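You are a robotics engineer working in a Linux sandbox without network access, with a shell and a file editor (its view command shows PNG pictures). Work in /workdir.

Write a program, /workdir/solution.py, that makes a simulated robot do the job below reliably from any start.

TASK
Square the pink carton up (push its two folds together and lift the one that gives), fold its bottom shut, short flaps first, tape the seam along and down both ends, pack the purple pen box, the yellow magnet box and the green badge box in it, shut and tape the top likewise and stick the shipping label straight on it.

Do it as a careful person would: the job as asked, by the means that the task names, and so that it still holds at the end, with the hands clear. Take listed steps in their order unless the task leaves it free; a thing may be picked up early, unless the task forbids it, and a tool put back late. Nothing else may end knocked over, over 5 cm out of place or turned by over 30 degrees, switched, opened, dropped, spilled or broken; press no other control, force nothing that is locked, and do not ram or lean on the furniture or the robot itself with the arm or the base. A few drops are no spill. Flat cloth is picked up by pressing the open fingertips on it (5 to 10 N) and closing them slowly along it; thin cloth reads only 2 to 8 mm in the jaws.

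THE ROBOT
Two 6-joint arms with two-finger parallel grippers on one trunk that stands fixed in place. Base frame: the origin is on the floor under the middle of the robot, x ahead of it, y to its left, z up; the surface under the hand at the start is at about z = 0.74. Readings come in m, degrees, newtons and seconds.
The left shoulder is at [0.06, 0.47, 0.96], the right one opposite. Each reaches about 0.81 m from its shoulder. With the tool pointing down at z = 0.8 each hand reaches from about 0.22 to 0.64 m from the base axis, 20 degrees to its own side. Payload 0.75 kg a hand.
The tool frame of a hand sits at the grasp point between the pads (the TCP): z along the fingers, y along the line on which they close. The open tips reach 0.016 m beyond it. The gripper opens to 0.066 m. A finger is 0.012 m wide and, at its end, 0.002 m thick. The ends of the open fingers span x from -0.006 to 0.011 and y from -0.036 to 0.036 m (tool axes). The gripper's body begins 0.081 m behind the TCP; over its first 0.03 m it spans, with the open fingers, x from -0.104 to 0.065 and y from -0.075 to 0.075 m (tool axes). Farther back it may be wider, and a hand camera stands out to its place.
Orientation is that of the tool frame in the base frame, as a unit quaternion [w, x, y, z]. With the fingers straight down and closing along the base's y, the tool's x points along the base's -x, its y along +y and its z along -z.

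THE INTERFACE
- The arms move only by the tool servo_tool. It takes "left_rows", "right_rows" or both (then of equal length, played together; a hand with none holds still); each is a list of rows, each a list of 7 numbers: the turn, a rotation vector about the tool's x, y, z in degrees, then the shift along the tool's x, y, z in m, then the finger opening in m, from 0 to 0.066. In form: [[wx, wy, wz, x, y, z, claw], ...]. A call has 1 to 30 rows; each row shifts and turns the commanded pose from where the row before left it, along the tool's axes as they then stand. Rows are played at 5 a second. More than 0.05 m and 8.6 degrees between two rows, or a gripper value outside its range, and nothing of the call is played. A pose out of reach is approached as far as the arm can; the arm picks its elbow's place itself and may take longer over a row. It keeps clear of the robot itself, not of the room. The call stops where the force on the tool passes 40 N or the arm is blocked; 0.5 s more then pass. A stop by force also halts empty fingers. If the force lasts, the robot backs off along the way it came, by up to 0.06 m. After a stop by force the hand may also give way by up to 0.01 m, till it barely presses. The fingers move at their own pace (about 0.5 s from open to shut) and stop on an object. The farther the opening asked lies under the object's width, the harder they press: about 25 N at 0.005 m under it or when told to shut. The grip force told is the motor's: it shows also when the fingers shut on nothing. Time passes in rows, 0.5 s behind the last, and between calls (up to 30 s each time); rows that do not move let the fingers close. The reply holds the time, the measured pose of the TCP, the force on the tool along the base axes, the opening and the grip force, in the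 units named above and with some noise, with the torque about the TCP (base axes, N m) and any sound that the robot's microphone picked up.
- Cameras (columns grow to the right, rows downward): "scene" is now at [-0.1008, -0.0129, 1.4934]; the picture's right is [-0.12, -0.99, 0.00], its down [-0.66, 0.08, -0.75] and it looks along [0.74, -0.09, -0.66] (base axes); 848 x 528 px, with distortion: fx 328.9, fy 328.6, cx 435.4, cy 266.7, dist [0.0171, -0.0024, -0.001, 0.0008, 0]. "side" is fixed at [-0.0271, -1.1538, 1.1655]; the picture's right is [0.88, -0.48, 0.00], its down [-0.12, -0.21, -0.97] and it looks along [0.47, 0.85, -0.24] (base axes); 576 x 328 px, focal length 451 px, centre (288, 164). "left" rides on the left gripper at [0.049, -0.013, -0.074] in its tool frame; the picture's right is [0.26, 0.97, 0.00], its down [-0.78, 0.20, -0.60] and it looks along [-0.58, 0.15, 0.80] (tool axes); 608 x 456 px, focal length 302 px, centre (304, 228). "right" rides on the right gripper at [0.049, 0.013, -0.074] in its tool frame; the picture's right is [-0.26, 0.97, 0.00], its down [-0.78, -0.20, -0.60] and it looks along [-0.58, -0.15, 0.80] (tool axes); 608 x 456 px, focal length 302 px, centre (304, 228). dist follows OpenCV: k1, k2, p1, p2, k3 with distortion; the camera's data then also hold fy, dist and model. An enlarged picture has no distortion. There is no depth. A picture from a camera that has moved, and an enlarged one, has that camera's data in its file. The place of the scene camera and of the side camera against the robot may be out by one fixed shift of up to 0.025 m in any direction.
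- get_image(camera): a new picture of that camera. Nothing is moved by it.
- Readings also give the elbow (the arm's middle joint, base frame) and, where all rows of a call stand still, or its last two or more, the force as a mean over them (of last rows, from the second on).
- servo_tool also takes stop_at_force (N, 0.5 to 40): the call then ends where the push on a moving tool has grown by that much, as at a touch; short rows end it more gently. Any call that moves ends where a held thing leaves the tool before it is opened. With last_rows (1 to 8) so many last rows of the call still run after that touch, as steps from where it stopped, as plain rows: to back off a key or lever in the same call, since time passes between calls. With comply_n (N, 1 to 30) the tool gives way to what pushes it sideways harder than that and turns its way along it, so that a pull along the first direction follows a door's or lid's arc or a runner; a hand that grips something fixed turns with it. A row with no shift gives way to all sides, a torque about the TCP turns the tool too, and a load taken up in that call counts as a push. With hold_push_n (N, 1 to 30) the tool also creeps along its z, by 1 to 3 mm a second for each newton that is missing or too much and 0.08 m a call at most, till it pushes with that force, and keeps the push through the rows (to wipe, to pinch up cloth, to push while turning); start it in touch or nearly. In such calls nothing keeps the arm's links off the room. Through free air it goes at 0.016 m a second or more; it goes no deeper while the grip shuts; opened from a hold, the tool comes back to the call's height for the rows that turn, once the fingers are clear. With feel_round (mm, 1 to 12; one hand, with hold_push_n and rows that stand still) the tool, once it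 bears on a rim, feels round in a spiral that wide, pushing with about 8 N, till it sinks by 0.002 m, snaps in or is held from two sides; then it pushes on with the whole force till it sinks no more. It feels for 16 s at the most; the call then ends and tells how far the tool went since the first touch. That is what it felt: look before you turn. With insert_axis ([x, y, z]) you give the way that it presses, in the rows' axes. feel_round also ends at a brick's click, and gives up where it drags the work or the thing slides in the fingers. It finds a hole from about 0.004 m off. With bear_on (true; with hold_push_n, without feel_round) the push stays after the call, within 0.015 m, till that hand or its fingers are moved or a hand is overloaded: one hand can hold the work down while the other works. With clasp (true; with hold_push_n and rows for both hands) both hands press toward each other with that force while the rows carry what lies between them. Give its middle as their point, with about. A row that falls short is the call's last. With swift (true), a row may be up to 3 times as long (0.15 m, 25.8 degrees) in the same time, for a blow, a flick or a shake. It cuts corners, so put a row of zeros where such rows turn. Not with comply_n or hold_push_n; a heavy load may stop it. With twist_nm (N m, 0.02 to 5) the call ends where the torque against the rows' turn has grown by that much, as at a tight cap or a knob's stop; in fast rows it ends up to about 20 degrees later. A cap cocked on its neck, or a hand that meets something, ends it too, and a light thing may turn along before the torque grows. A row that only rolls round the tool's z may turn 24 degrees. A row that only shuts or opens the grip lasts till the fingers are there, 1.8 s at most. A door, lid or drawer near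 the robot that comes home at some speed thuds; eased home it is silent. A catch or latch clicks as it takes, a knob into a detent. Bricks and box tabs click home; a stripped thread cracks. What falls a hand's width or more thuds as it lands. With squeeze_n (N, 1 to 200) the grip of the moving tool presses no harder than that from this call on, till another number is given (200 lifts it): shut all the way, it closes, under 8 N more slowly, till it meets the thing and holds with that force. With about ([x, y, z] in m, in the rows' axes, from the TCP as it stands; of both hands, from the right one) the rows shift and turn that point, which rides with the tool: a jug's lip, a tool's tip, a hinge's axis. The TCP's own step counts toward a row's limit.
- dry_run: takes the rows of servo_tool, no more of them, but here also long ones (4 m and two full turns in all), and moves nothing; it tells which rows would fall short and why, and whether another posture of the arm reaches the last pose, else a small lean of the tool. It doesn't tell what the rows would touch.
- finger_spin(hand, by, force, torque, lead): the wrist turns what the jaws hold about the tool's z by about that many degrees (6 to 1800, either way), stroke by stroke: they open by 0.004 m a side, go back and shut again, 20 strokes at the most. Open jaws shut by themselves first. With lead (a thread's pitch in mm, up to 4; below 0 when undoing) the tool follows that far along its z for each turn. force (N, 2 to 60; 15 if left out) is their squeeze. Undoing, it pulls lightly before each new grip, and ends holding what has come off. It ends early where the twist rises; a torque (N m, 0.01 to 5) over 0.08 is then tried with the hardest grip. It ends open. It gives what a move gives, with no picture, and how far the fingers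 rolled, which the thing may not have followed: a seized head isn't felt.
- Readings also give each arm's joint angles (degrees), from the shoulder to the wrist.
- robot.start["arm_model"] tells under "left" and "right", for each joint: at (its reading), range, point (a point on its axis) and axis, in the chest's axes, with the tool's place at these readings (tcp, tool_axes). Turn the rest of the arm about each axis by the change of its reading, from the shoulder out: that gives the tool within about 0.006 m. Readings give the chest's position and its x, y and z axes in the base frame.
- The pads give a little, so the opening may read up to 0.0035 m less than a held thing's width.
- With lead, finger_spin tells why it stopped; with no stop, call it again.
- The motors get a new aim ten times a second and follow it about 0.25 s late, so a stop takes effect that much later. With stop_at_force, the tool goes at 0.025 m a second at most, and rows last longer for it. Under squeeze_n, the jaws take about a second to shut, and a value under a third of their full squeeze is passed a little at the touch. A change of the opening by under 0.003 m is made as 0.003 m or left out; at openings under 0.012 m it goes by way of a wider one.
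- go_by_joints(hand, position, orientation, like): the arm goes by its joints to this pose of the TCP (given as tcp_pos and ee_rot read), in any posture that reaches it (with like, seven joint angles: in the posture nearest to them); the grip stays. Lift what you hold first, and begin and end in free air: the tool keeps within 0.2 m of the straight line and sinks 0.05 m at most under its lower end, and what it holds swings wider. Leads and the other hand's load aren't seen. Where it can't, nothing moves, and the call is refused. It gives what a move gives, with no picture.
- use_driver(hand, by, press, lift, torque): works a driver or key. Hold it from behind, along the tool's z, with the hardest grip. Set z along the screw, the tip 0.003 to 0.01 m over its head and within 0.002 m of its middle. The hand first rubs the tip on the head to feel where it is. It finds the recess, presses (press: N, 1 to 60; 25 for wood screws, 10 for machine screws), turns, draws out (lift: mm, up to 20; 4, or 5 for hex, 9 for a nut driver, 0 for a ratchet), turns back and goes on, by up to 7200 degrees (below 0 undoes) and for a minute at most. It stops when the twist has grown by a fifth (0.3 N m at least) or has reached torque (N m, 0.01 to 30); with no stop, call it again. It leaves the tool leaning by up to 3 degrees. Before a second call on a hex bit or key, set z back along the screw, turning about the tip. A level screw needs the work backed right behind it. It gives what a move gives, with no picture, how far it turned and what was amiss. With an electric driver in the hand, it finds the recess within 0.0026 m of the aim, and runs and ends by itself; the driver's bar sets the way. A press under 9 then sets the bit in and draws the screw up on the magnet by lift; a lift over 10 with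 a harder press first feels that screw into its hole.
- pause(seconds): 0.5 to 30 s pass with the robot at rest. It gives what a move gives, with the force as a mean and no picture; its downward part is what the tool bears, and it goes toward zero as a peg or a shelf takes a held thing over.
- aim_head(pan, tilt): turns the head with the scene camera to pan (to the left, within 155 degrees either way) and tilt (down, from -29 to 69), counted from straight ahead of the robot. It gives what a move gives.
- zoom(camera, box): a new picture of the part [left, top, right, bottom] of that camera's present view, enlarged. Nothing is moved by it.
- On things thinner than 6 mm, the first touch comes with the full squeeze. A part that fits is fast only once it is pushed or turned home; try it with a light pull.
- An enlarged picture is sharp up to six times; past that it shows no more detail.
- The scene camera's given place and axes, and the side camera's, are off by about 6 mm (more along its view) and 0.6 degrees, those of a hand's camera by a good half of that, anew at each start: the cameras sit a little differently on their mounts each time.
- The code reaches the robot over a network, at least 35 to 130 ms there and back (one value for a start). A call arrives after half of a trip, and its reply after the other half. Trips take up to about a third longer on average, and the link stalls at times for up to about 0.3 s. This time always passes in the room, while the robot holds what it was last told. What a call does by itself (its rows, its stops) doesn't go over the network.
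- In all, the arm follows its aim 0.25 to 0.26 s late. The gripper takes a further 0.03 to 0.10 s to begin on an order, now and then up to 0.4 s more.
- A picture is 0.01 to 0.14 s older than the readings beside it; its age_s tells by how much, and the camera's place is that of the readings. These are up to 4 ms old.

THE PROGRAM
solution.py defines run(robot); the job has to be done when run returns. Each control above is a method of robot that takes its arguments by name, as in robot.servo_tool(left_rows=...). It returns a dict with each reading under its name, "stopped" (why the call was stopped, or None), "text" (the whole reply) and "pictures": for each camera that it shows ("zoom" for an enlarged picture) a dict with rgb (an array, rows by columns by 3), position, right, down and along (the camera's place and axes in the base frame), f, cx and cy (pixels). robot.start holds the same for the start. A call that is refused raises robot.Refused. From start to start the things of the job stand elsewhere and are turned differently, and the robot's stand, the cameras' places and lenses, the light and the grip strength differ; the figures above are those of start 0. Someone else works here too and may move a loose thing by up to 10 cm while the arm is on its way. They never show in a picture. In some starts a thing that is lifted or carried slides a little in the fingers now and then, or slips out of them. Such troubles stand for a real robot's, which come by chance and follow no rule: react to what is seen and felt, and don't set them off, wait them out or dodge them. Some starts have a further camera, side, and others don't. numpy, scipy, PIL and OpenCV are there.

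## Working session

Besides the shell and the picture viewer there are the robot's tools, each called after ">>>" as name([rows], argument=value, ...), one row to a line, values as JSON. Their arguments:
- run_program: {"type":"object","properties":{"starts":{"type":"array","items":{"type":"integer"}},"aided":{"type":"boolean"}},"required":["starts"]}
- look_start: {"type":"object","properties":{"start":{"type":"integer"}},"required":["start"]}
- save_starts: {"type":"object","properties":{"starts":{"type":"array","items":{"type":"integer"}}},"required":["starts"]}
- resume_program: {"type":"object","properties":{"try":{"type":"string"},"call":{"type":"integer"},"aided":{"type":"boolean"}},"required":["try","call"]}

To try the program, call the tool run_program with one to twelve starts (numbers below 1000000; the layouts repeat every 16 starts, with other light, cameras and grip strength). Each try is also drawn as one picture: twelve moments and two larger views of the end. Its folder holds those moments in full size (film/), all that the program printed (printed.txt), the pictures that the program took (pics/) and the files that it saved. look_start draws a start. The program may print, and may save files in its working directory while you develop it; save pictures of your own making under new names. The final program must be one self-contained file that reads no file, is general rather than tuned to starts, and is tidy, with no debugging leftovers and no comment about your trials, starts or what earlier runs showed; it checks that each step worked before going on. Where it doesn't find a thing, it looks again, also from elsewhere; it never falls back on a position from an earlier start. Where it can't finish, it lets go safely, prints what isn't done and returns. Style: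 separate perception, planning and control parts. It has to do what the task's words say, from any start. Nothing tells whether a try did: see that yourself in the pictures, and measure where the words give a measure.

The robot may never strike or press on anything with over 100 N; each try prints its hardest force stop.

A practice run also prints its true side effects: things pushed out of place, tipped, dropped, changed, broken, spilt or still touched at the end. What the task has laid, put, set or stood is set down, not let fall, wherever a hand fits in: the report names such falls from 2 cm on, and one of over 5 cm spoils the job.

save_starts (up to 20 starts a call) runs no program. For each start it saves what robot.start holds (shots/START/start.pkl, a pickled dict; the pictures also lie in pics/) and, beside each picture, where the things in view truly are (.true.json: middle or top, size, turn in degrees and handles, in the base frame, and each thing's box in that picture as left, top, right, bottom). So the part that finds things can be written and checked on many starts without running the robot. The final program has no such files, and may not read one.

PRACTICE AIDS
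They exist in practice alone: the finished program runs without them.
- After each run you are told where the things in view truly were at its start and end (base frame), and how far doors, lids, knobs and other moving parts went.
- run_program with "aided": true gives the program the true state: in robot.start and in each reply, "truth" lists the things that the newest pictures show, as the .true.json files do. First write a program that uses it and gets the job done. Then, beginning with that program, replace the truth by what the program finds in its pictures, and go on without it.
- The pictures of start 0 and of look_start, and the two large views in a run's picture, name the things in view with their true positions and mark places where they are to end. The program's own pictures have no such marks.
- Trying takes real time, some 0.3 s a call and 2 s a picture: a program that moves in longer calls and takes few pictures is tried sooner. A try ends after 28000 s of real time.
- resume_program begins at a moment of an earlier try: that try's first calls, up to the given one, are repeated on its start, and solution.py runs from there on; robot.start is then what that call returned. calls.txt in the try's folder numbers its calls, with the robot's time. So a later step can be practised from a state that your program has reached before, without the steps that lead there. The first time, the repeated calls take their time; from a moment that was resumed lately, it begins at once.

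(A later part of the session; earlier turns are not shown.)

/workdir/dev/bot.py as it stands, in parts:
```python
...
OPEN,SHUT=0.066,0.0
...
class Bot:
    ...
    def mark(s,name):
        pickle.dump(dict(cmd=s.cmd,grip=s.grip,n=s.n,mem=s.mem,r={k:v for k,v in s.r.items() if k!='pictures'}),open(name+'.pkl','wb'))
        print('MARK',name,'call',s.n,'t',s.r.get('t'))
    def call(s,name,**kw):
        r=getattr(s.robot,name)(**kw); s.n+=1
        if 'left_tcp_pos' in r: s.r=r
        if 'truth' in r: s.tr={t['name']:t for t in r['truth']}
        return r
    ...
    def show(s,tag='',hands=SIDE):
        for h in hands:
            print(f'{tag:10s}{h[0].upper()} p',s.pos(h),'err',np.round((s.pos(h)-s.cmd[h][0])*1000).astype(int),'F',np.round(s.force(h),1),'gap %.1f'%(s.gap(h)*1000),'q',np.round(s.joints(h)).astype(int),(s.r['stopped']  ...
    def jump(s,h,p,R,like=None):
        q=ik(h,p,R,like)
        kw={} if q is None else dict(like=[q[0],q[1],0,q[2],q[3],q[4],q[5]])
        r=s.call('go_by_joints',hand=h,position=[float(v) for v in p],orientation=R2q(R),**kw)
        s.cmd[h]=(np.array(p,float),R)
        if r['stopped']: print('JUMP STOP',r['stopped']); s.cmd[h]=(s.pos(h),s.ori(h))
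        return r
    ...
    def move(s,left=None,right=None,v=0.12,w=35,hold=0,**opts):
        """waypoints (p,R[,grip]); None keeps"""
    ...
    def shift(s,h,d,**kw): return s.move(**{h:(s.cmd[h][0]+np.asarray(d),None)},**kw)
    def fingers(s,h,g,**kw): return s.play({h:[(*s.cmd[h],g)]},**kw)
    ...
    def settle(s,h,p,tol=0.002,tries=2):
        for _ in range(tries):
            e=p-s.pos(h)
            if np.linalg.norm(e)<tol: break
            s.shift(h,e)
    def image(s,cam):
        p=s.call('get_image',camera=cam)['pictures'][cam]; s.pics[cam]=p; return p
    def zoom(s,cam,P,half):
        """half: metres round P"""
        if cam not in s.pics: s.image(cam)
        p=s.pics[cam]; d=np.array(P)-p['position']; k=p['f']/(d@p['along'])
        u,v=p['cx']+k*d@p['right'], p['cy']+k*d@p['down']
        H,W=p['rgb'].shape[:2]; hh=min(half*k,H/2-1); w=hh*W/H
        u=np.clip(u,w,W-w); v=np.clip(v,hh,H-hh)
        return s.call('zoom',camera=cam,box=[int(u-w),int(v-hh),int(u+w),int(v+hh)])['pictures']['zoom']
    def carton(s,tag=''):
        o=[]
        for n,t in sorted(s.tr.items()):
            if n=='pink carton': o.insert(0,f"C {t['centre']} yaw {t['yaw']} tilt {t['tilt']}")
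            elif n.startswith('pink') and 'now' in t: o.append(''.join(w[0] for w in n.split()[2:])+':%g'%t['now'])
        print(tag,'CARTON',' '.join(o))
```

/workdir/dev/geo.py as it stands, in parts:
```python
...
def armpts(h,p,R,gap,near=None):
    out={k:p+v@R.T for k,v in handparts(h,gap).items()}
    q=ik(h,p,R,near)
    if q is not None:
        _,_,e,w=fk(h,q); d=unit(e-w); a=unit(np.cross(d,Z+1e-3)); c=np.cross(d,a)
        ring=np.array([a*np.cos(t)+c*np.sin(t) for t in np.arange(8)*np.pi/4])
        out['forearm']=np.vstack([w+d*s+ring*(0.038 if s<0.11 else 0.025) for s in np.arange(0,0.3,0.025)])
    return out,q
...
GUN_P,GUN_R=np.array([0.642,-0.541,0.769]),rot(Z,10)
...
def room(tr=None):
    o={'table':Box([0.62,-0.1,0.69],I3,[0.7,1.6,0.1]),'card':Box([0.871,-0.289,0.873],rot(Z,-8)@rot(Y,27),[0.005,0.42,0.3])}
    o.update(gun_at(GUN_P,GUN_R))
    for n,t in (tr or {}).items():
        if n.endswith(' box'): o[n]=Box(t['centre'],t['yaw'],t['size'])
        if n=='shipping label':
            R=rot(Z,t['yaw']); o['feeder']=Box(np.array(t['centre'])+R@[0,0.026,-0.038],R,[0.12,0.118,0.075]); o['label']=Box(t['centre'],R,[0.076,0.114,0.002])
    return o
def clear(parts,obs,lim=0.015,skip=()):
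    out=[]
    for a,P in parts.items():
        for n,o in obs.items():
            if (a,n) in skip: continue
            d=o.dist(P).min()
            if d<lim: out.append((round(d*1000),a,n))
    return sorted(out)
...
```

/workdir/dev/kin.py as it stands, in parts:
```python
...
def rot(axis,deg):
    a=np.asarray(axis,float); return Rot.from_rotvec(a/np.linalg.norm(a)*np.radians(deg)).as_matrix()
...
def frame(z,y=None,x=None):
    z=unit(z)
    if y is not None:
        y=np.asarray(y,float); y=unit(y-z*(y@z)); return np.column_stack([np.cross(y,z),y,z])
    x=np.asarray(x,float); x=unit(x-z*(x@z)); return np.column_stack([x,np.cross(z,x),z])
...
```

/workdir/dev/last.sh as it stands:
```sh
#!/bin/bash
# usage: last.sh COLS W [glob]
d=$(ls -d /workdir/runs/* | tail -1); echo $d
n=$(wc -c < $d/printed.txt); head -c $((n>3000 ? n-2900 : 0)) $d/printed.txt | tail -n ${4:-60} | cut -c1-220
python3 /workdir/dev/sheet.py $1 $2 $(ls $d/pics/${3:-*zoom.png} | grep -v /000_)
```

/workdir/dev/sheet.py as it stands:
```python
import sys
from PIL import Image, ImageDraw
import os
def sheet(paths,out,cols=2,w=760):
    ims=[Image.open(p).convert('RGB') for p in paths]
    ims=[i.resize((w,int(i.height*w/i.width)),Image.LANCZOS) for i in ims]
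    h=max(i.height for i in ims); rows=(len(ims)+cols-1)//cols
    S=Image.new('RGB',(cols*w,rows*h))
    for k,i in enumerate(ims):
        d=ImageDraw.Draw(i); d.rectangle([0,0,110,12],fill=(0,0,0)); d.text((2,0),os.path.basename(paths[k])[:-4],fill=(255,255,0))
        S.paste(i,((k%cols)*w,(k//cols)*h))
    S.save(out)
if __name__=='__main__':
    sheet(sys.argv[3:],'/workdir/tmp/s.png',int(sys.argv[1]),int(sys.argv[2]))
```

>>> resume_program(try="010_start11", call=29, aided=true)

```text
start 11: the program ran to its end; ended at 90 s after 19 calls; force stops 0; side effects: order carton left is still touched; order carton right is still touched; picture: runs/011_start11/film.png
truly, at the start (base frame, m): pink carton middle [0.461, -0.084, 0.742], turned -97.0 degrees; purple pen box middle [0.489, 0.245, 0.755], turned -160.0 degrees; pink carton inside top [0.417, -0.079, 0.828], turned -97.0 degrees; yellow magnet box middle [0.353, 0.112, 0.756], turned 101.0 degrees; green badge box middle [0.497, 0.152, 0.758], turned 174.0 degrees; shipping label middle [0.648, 0.115, 0.815], turned -118.0 degrees; pink carton front bottom flap middle [0.368, -0.073, 0.742], turned to 0.0 degrees (shut 90.0, open 0.0); pink carton left bottom flap middle [0.376, -0.038, 0.749], turned to 0.0 degrees (shut 90.0, open 0.0); pink carton back bottom flap middle [0.347, -0.241, 0.752], turned to 0.0 degrees (shut 90.0, open 0.0); pink carton left wall middle [0.466, -0.05, 0.749], turned to 2.0 degrees (shut 90.0, open 0.0); pink carton back wall middle [0.44, -0.253, 0.752], turned to 178.0 degrees (shut 90.0, open 0.0); pink carton left top flap middle [0.555, -0.061, 0.749], turned to 0.0 degrees (shut 90.0, open 0.0); pink carton front top flap middle [0.554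, -0.096, 0.742], turned to 0.0 degrees (shut 90.0, open 0.0); pink carton back top flap middle [0.533, -0.265, 0.752], turned to 0.0 degrees (shut 90.0, open 0.0)
truly, at the end (base frame, m): pink carton middle [0.459, -0.151, 0.742], turned -99.0 degrees; purple pen box middle [0.489, 0.245, 0.755], turned -160.0 degrees; pink carton inside top [0.415, -0.144, 0.828], turned -99.0 degrees; yellow magnet box middle [0.353, 0.112, 0.756], turned 101.0 degrees; green badge box middle [0.483, 0.15, 0.758], turned 179.0 degrees; shipping label middle [0.648, 0.115, 0.815], turned -118.0 degrees; pink carton right wall middle [0.434, -0.305, 0.821], turned to 66.8 degrees (shut 90.0, open 0.0); pink carton left wall middle [0.473, -0.064, 0.823], turned to 66.8 degrees (shut 90.0, open 0.0); pink carton left bottom flap middle [0.384, -0.05, 0.823], turned to 0.0 degrees (shut 90.0, open 0.0); pink carton right bottom flap middle [0.345, -0.289, 0.821], turned to 0.7 degrees (shut 90.0, open 0.0); pink carton right top flap middle [0.522, -0.319, 0.821], turned to 0.1 degrees (shut 90.0, open 0.0); pink carton left top flap middle [0.562, -0.079, 0.823], turned to 0.0 degrees (shut 90.0, open 0.0); pink carton back wall middle [0.448, -0.217, 0.902], turned to 113.2 degrees (shut 90.0, open 0.0); pink carton front bottom flap middle [0.366, -0.136, 0.743], turned to 1.0 degrees (shut 90.0, open 0.0); pink carton back bottom flap middle [0.355, -0.202, 0.902], turned to 0.0 degrees (shut 90.0, open 0.0); pink carton back top flap middle [0.541, -0.233, 0.902], turned to 0.0 degrees (shut 90.0, open 0.0)
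truly, parts that move: pink carton front bottom flap turns from 90 (shut) to 0 (open) degrees: 0 at the start, 0 to 1.1 on the way, 1 at the end; pink carton left bottom flap turns from 90 (shut) to 0 (open) degrees: 0 at the start, 0 to 0 on the way, 0 at the end; pink carton back bottom flap turns from 90 (shut) to 0 (open) degrees: 0 at the start, 0 to 0 on the way, 0 at the end; pink carton left wall turns from 90 (shut) to 0 (open) degrees: 2 at the start, 2 to 94.7 on the way, 66.8 at the end; pink carton back wall turns from 90 (shut) to 0 (open) degrees: 178 at the start, 85.3 to 178 on the way, 113.2 at the end; pink carton left top flap turns from 90 (shut) to 0 (open) degrees: 0 at the start, 0 to 0 on the way, 0 at the end; pink carton front top flap turns from 90 (shut) to 0 (open) degrees: 0 at the start, 0 to 0.6 on the way, 0.6 at the end; pink carton back top flap turns from 90 (shut) to 0 (open) degrees: 0 at the start, 0 to 0 on the way, 0 at the end
off       L p [ 0.473 -0.014  0.762] err [10  9  1] F [-0.4  3.1  2.1] gap 66.1 q [ 38  61  60  57  47 -94] 
off       R p [ 0.42  -0.383  0.862] err [-1  1 -3] F [3.7 0.2 0. ] gap 66.1 q [  9  13 114  12  52  98] 
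 CARTON C [0.458, -0.149, 0.745] yaw -97.0 tilt 1 bbf:0 btf:0 bw:125 fbf:1.1 ftf:0.2 lbf:0 ltf:0 lw:55 rbf:-0 rw:55
 CARTON C [0.457, -0.15, 0.745] yaw -98.0 tilt 1 bbf:0 btf:0 bw:125.3 fbf:1.1 ftf:0.2 lbf:0 ltf:0 lw:54.7 rbf:-0 rw:54.7
in        L p [ 0.481 -0.007  0.762] err [18 15  1] F [1.  5.9 0.2] gap 66.1 q [ 37  61  60  57  47 -94] 
in        R p [ 0.442 -0.273  0.898] err [  1 -17  -6] F [-4.6 -7.8  0.2] gap 66.1 q [ 24  18  98   9  60 117] 
 CARTON C [0.463, -0.142, 0.751] yaw -99.0 tilt 1 bbf:0 bw:88.8 fbf:1.1 ftf:0.2 lbf:0 ltf:0 lw:91.2 rbf:0.6 rtf:0.1 rw:91.2
free CARTON C [0.459, -0.147, 0.742] yaw -98.0 tilt 0 bbf:0 bw:115.2 fbf:1 ftf:0.6 lbf:0 ltf:0 lw:64.8 rbf:0.7 rtf:0.1 rw:64.8
in        L p [0.496 0.007 0.761] err [33 30  1] F [ 0.1 13.5  2.3] gap 66.1 q [ 36  61  60  57  48 -93] 
in        R p [ 0.454 -0.259  0.896] err [  8 -33  -8] F [ -5.9 -15.4  -0.1] gap 66.1 q [ 25  21  94   7  62 121] 
 CARTON C [0.475, -0.134, 0.745] yaw -100.0 tilt 1 bbf:0 btf:0 bw:88 fbf:1 lbf:0 ltf:0 lw:92 rbf:0.7 rtf:0.1 rw:92
free CARTON C [0.458, -0.15, 0.742] yaw -99.0 tilt 0 bbf:0 btf:0 bw:113.5 fbf:1 lbf:0 ltf:0 lw:66.5 rbf:0.7 rtf:0.1 rw:66.5
in        L p [0.511 0.022 0.761] err [48 45  1] F [ 2.1 18.4  1.3] gap 66.1 q [ 34  61  59  56  48 -93] 
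in        R p [ 0.466 -0.245  0.893] err [ 15 -49 -12] F [ -7.4 -21.9   0.1] gap 66.1 q [ 27  24  89   6  64 124] 
 CARTON C [0.49, -0.126, 0.744] yaw -101.0 tilt 1 bbf:0 btf:0 bw:85.3 fbf:1 lbf:0 ltf:0 lw:94.7 rbf:0.7 rtf:0.1 rw:94.7
free CARTON C [0.459, -0.151, 0.742] yaw -99.0 tilt 0 bbf:0 btf:0 bw:113.2 fbf:1 lbf:0 ltf:0 lw:66.8 rbf:0.7 rtf:0.1 rw:66.8
```

```bash
cd /workdir; dev/last.sh 4 400; tail -3 runs/010_start11/calls.txt; cat runs/011*/calls.txt | sed -n '1,3p;28,33p'
```

```text
/workdir/runs/011_start11
31 34.4 s zoom
32 44.9 s pause
33 45.0 s get_image
1 1.1 s aim_head
2 1.2 s get_image
3 1.3 s get_image
28 32.1 s zoom
29 32.2 s zoom
30 34.9 s servo_tool
31 36.9 s servo_tool
32 36.9 s get_image
33 37.0 s zoom
```

View /workdir/tmp/s.png

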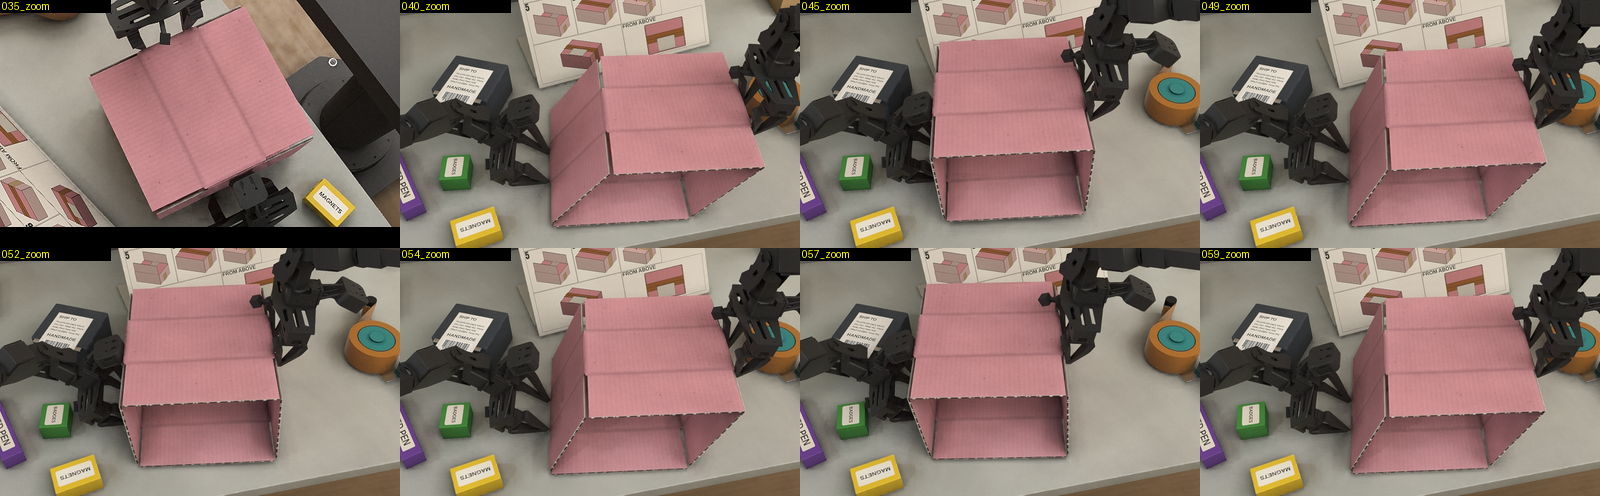

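```bash
cd /workdir; cat > solution.py <<'EOF'
import sys; sys.path.insert(0,'/workdir/dev')
from bot import *
from geo import *
def run(robot):
    b=Bot(robot,'/workdir/runs/010_start11/square.pkl')
    u=rot(Z,-99)@X; c=np.array([0.467,-0.138,0.82])
    p0=b.cmd['right'][0]
    b.move(right=[(p0+u*0.08-Z*0.02,None),(p0+u*0.13-Z*0.04,None),(p0+u*0.17-Z*0.045,None)],v=0.04); b.zoom('scene',c,0.22); b.carton()
    b.move(right=(p0+u*0.21-Z*0.03,None),v=0.04); b.zoom('scene',c,0.22); b.carton()
    b.move(right=(p0+u*0.21+Z*0.08,None)); b.move(left=(b.cmd['left'][0]-u*0.02+Z*0.1,None)); b.zoom('scene',c,0.22); b.carton()
    b.call('pause',seconds=20); b.image('side'); b.carton()
    b.mark('free')
    for n,t in b.tr.items():
        if 'back' in n: print(t)
EOF
```

```text
(no output)
```

>>> resume_program(try="010_start11", call=29, aided=true)

```text
start 11: the program ran to its end; ended at 63 s after 10 calls; force stops 0; side effects: none; picture: runs/012_start11/film.png
truly, at the start (base frame, m): pink carton middle [0.461, -0.084, 0.742], turned -97.0 degrees; purple pen box middle [0.489, 0.245, 0.755], turned -160.0 degrees; pink carton inside top [0.417, -0.079, 0.828], turned -97.0 degrees; yellow magnet box middle [0.353, 0.112, 0.756], turned 101.0 degrees; green badge box middle [0.497, 0.152, 0.758], turned 174.0 degrees; shipping label middle [0.648, 0.115, 0.815], turned -118.0 degrees; pink carton front bottom flap middle [0.368, -0.073, 0.742], turned to 0.0 degrees (shut 90.0, open 0.0); pink carton left bottom flap middle [0.376, -0.038, 0.749], turned to 0.0 degrees (shut 90.0, open 0.0); pink carton back bottom flap middle [0.347, -0.241, 0.752], turned to 0.0 degrees (shut 90.0, open 0.0); pink carton left wall middle [0.466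, -0.05, 0.749], turned to 2.0 degrees (shut 90.0, open 0.0); pink carton back wall middle [0.44, -0.253, 0.752], turned to 178.0 degrees (shut 90.0, open 0.0); pink carton left top flap middle [0.555, -0.061, 0.749], turned to 0.0 degrees (shut 90.0, open 0.0); pink carton front top flap middle [0.554, -0.096, 0.742], turned to 0.0 degrees (shut 90.0, open 0.0); pink carton back top flap middle [0.533, -0.265, 0.752], turned to 0.0 degrees (shut 90.0, open 0.0)
truly, at the end (base frame, m): pink carton middle [0.454, -0.153, 0.742], turned -97.0 degrees; purple pen box middle [0.489, 0.245, 0.755], turned -160.0 degrees; pink carton inside top [0.409, -0.147, 0.828], turned -97.0 degrees; yellow magnet box middle [0.353, 0.112, 0.756], turned 101.0 degrees; green badge box middle [0.481, 0.144, 0.758], turned 172.0 degrees; shipping label middle [0.648, 0.115, 0.815], turned -118.0 degrees; pink carton left wall middle [0.459, -0.106, 0.787], turned to 29.1 degrees (shut 90.0, open 0.0); pink carton left bottom flap middle [0.37, -0.096, 0.787], turned to 0.0 degrees (shut 90.0, open 0.0); pink carton left top flap middle [0.548, -0.117, 0.787], turned to 0.0 degrees (shut 90.0, open 0.0); pink carton front bottom flap middle [0.361, -0.142, 0.743], turned to 1.0 degrees (shut 90.0, open 0.0); pink carton front top flap middle [0.547, -0.164, 0.742], turned to 0.2 degrees (shut 90.0, open 0.0); pink carton back wall middle [0.436, -0.3, 0.828], turned to 150.9 degrees (shut 90.0, open 0.0); pink carton right wall middle [0.431, -0.347, 0.783], turned to 29.1 degrees (shut 90.0, open 0.0); pink carton back bottom flap middle [0.343, -0.289, 0.828], turned to 0.0 degrees (shut 90.0, open 0.0); pink carton right bottom flap middle [0.342, -0.336, 0.783], turned to -0.0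 degrees (shut 90.0, open 0.0); teal tape gun middle [0.494, -0.516, 0.769], turned 10.0 degrees
truly, parts that move: pink carton front bottom flap turns from 90 (shut) to 0 (open) degrees: 0 at the start, 0 to 1.1 on the way, 1 at the end; pink carton left bottom flap turns from 90 (shut) to 0 (open) degrees: 0 at the start, 0 to 0 on the way, 0 at the end; pink carton back bottom flap turns from 90 (shut) to 0 (open) degrees: 0 at the start, 0 to 0 on the way, 0 at the end; pink carton left wall turns from 90 (shut) to 0 (open) degrees: 2 at the start, 2 to 94.3 on the way, 29.1 at the end; pink carton back wall turns from 90 (shut) to 0 (open) degrees: 178 at the start, 85.8 to 178 on the way, 150.9 at the end; pink carton left top flap turns from 90 (shut) to 0 (open) degrees: 0 at the start, 0 to 0 on the way, 0 at the end; pink carton front top flap turns from 90 (shut) to 0 (open) degrees: 0 at the start, 0 to 0.2 on the way, 0.2 at the end; pink carton back top flap turns from 90 (shut) to 0 (open) degrees: 0 at the start, 0 to 0 on the way, 0 at the end
 CARTON C [0.455, -0.152, 0.744] yaw -97.0 tilt 1 bbf:0 bw:144.4 fbf:1.1 lbf:0 ltf:0 lw:35.6 rbf:-0 rtf:0.1 rw:35.6
 CARTON C [0.455, -0.152, 0.744] yaw -97.0 tilt 1 bw:150.5 fbf:1.1 ftf:0.2 lbf:0 ltf:0 lw:29.5 rbf:-0 rtf:0.1 rw:29.5
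 CARTON C [0.454, -0.153, 0.742] yaw -97.0 tilt 0 bbf:0 bw:150.9 fbf:1 ftf:0.2 lbf:0 ltf:0 lw:29.1 rbf:-0 rw:29.1
 CARTON C [0.454, -0.153, 0.742] yaw -97.0 tilt 0 bbf:0 bw:150.9 fbf:1 ftf:0.2 lbf:0 ltf:0 lw:29.1 rbf:-0 rw:29.1
MARK free call 39 t 63.2
{'name': 'pink carton back wall', 'centre': [0.436, -0.3, 0.828], 'moves': 'turns', 'axis': [-0.99, 0.12, 0.0], 'pivot': [0.422, -0.419, 0.826], 'now': 150.9, 'shut_open': [90.0, 0.0]}
{'name': 'pink carton back bottom flap', 'centre': [0.343, -0.289, 0.828], 'handles': [[0.304, -0.324, 0.828]], 'moves': 'turns', 'axis': [-0.12, -0.99, 0.0], 'pivot': [0.386, -0.294, 0.828], 'now': 0.0, 'shut_open': [90.0, 0.0]}
```

```bash
cd /workdir
cat > solution.py <<'EOF'
import sys; sys.path.insert(0,'/workdir/dev')
from bot import *
from geo import *
def run(robot):
    b=Bot(robot)
    b.call('aim_head',pan=-25,tilt=42); b.image('scene'); b.image('side')
    b.jump('left',np.array([0.3,0.3,1.0]),frame(-Z,y=Y))
    g=GUN_P+GUN_R@[-0.195,0.033,0]; R=frame(-Z,x=-GUN_R[:,0])
    p=g+Z*0.002
    o=room(); del o['table']
    print(clear(armpts('right',p,R,0.05)[0],o))
    b.jump('right',p+Z*0.1,R); b.move(right=(p+Z*0.05,R,0.05)); b.settle('right',p+Z*0.05); b.image('right')
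    b.shift('right',-Z*0.05,v=0.05,hold=3); b.show('at',['right']); print(b.r['right_ft_torque'])
    b.fingers('right',SHUT); b.show('shut',['right']); print(b.r['right_finger_force']); b.image('right')
    b.mark('grip')
    for dz in (0.02,0.03,0.08):
        b.shift('right',Z*dz,v=0.03,hold=4); b.show('lift',['right']); print(b.r['right_ft_torque'])
        b.zoom('side',g+[0.08,0,0.05],0.15); print(b.tr.get('teal tape gun'))
    b.image('right')
    b.mark('lifted')
EOF
```

```text
(no output)
```

>>> run_program(starts=[13], aided=true)

```text
start 13: the program ran to its end; ended at 20 s after 19 calls; force stops 0; side effects: none; picture: runs/013_start13/film.png
truly, at the start (base frame, m): pink carton middle [0.47, -0.055, 0.742], turned -90.0 degrees; purple pen box middle [0.456, 0.25, 0.755], turned 31.0 degrees; pink carton inside top [0.425, -0.055, 0.828], turned -90.0 degrees; yellow magnet box middle [0.355, 0.136, 0.756], turned 7.0 degrees; green badge box middle [0.515, 0.128, 0.758], turned -87.0 degrees; shipping label middle [0.6, 0.17, 0.815], turned -90.0 degrees; pink carton left bottom flap middle [0.38, -0.02, 0.749], turned to 0.0 degrees (shut 90.0, open 0.0); pink carton front bottom flap middle [0.376, -0.055, 0.742], turned to 0.0 degrees (shut 90.0, open 0.0); label feeder middle [0.626, 0.17, 0.777], turned -90.0 degrees; pink carton back bottom flap middle [0.376, -0.225, 0.752], turned to 0.0 degrees (shut 90.0, open 0.0); pink carton left wall middle [0.47, -0.02, 0.749], turned to 2.0 degrees (shut 90.0, open 0.0); pink carton right bottom flap middle [0.38, -0.26, 0.745], turned to -0.0 degrees (shut 90.0, open 0.0); pink carton back wall middle [0.47, -0.225, 0.752], turned to 178.0 degrees (shut 90.0, open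 0.0); pink carton right wall middle [0.47, -0.26, 0.745], turned to 2.0 degrees (shut 90.0, open 0.0); pink carton left top flap middle [0.56, -0.02, 0.749], turned to 0.0 degrees (shut 90.0, open 0.0); pink carton front top flap middle [0.564, -0.055, 0.742], turned to 0.0 degrees (shut 90.0, open 0.0)
truly, at the end (base frame, m): pink carton middle [0.47, -0.055, 0.742], turned -90.0 degrees; purple pen box middle [0.456, 0.25, 0.755], turned 31.0 degrees; pink carton inside top [0.425, -0.055, 0.828], turned -90.0 degrees; yellow magnet box middle [0.355, 0.136, 0.756], turned 7.0 degrees; green badge box middle [0.515, 0.128, 0.758], turned -87.0 degrees; shipping label middle [0.6, 0.17, 0.815], turned -90.0 degrees; teal tape gun middle [0.494, -0.466, 0.769], turned 10.0 degrees; pink carton right wall middle [0.47, -0.26, 0.745], turned to 2.0 degrees (shut 90.0, open 0.0); pink carton right bottom flap middle [0.38, -0.26, 0.745], turned to -0.0 degrees (shut 90.0, open 0.0); pink carton right top flap middle [0.56, -0.26, 0.745], turned to -0.0 degrees (shut 90.0, open 0.0); pink carton back wall middle [0.47, -0.225, 0.752], turned to 178.0 degrees (shut 90.0, open 0.0); pink carton back bottom flap middle [0.376, -0.225, 0.752], turned to 0.0 degrees (shut 90.0, open 0.0); pink carton back top flap middle [0.564, -0.225, 0.752], turned to 0.0 degrees (shut 90.0, open 0.0); pink carton left bottom flap middle [0.38, -0.02, 0.749], turned to 0.0 degrees (shut 90.0, open 0.0); label feeder middle [0.626, 0.17, 0.777], turned -90.0 degrees; pink carton left wall middle [0.47, -0.02, 0.749], turned to 2.0 degrees (shut 90.0, open 0.0)
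truly, parts that move: pink carton left bottom flap turns from 90 (shut) to 0 (open) degrees: 0 at the start, 0 to 0 on the way, 0 at the end; pink carton front bottom flap turns from 90 (shut) to 0 (open) degrees: 0 at the start, 0 to 0 on the way, 0 at the end; pink carton back bottom flap turns from 90 (shut) to 0 (open) degrees: 0 at the start, 0 to 0 on the way, 0 at the end; pink carton left wall turns from 90 (shut) to 0 (open) degrees: 2 at the start, 2 to 2 on the way, 2 at the end; pink carton right bottom flap turns from 90 (shut) to 0 (open) degrees: -0 at the start, -0 to -0 on the way, -0 at the end; pink carton back wall turns from 90 (shut) to 0 (open) degrees: 178 at the start, 178 to 178 on the way, 178 at the end; pink carton right wall turns from 90 (shut) to 0 (open) degrees: 2 at the start, 2 to 2 on the way, 2 at the end; pink carton left top flap turns from 90 (shut) to 0 (open) degrees: 0 at the start, 0 to 0 on the way, 0 at the end
[(11, 'finger', 'roll'), (13, 'tip', 'handle'), (13, 'tip', 'plate')]
at        R p [ 0.448 -0.544  0.775] err [-2  1 -3] F [0.3 0.  0.8] gap 49.9 q [-11  28 109   0  43 -21] 
[-0.04, 0.04, -0.03]
shut      R p [ 0.448 -0.544  0.774] err [-3  1 -4] F [0.5 0.  0.8] gap 0.0 q [-11  28 109   0  43 -21] 
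23.2
MARK grip call 12 t 11.2
lift      R p [ 0.442 -0.543  0.784] err [ -8   2 -13] F [ 1.2 -0.2 -2. ] gap 0.0 q [-11  27 109   0  46 -21] 
[0.02, -0.01, 0.01]
{'name': 'teal tape gun', 'centre': [0.494, -0.466, 0.769], 'size': [0.307, 0.125, 0.058], 'yaw': 10.0, 'tilt': 0, 'foot_top_z': [0.74, 0.798], 'handles': [[0.405, -0.499, 0.769]]}
lift      R p [ 0.441 -0.543  0.813] err [-10   2 -15] F [ 0.   0.1 -1.6] gap 0.0 q [-11  23 109   0  51 -21] 
[-0.01, -0.04, 0.04]
{'name': 'teal tape gun', 'centre': [0.494, -0.466, 0.769], 'size': [0.307, 0.125, 0.058], 'yaw': 10.0, 'tilt': 0, 'foot_top_z': [0.74, 0.798], 'handles': [[0.405, -0.499, 0.769]]}
lift      R p [ 0.443 -0.543  0.892] err [ -7   2 -15] F [ 0.1  0.  -1.4] gap 0.0 q [-11  15 104   0  64 -21] 
[0.03, -0.05, 0.0]
{'name': 'teal tape gun', 'centre': [0.494, -0.466, 0.769], 'size': [0.307, 0.125, 0.058], 'yaw': 10.0, 'tilt': 0, 'foot_top_z': [0.74, 0.798], 'handles': [[0.405, -0.499, 0.769]]}
MARK lifted call 19 t 20.2
```

```bash
cd /workdir; dev/last.sh 3 520 '*[mt].png'
```

```text
/workdir/runs/013_start13
```

View /workdir/tmp/s.png

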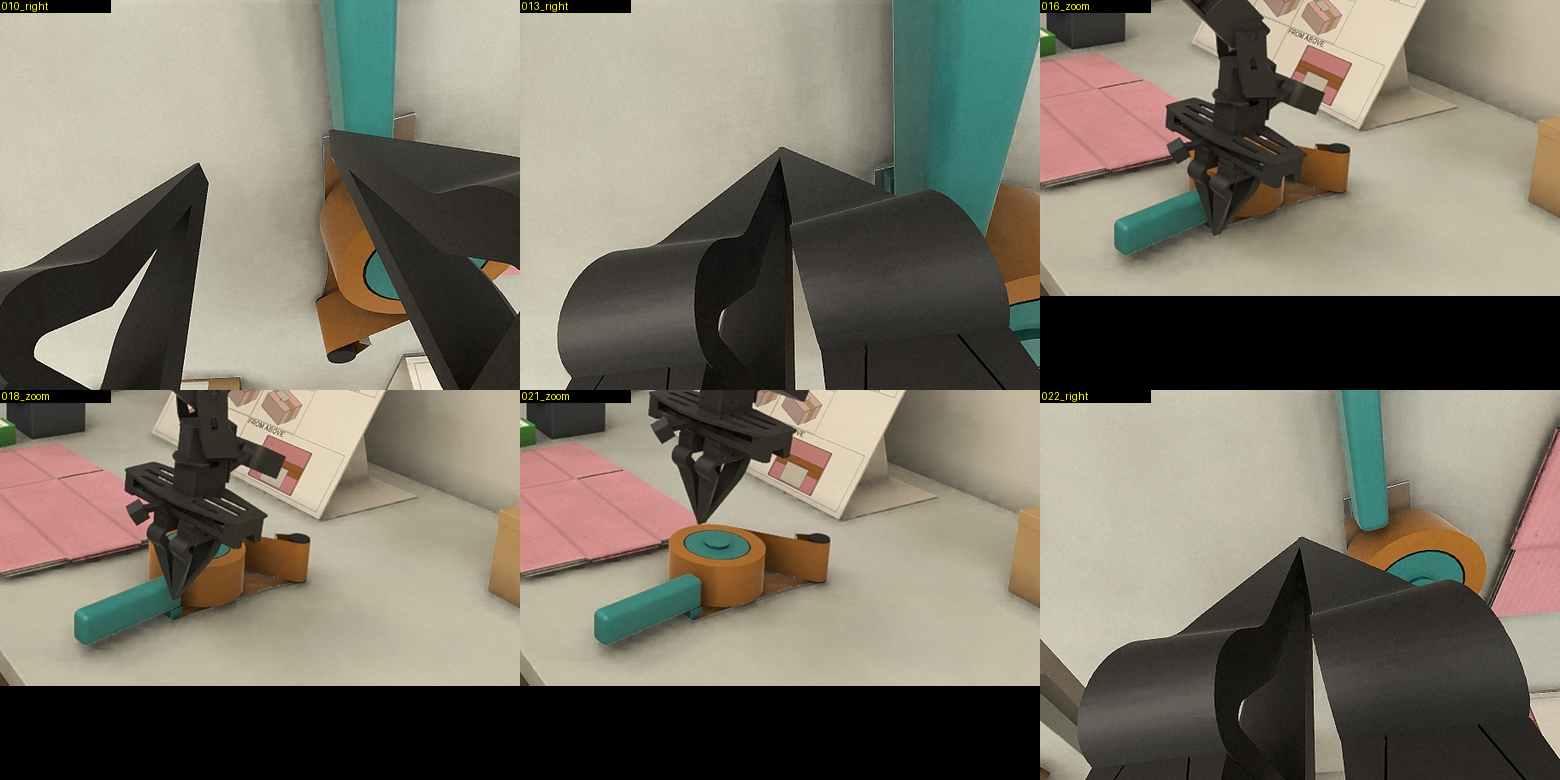

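```bash
cd /workdir; ls; ls dev runs; cat solution.py
```

```text
dev
pics
runs
shots
solution.py
start0
tmp
dev:
__pycache__
bot.py
cam.py
geo.py
kin.py
last.sh
sheet.py

runs:
002_start0
003_start0
004_start0
005_start0
006_start0
007_start0
008_start9
009_start13
010_start11
011_start11
012_start11
013_start13
import sys; sys.path.insert(0,'/workdir/dev')
from bot import *
from geo import *
def run(robot):
    b=Bot(robot)
    b.call('aim_head',pan=-25,tilt=42); b.image('scene'); b.image('side')
    b.jump('left',np.array([0.3,0.3,1.0]),frame(-Z,y=Y))
    g=GUN_P+GUN_R@[-0.195,0.033,0]; R=frame(-Z,x=-GUN_R[:,0])
    p=g+Z*0.002
    o=room(); del o['table']
    print(clear(armpts('right',p,R,0.05)[0],o))
    b.jump('right',p+Z*0.1,R); b.move(right=(p+Z*0.05,R,0.05)); b.settle('right',p+Z*0.05); b.image('right')
    b.shift('right',-Z*0.05,v=0.05,hold=3); b.show('at',['right']); print(b.r['right_ft_torque'])
    b.fingers('right',SHUT); b.show('shut',['right']); print(b.r['right_finger_force']); b.image('right')
    b.mark('grip')
    for dz in (0.02,0.03,0.08):
        b.shift('right',Z*dz,v=0.03,hold=4); b.show('lift',['right']); print(b.r['right_ft_torque'])
        b.zoom('side',g+[0.08,0,0.05],0.15); print(b.tr.get('teal tape gun'))
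    b.image('right')
    b.mark('lifted')
```

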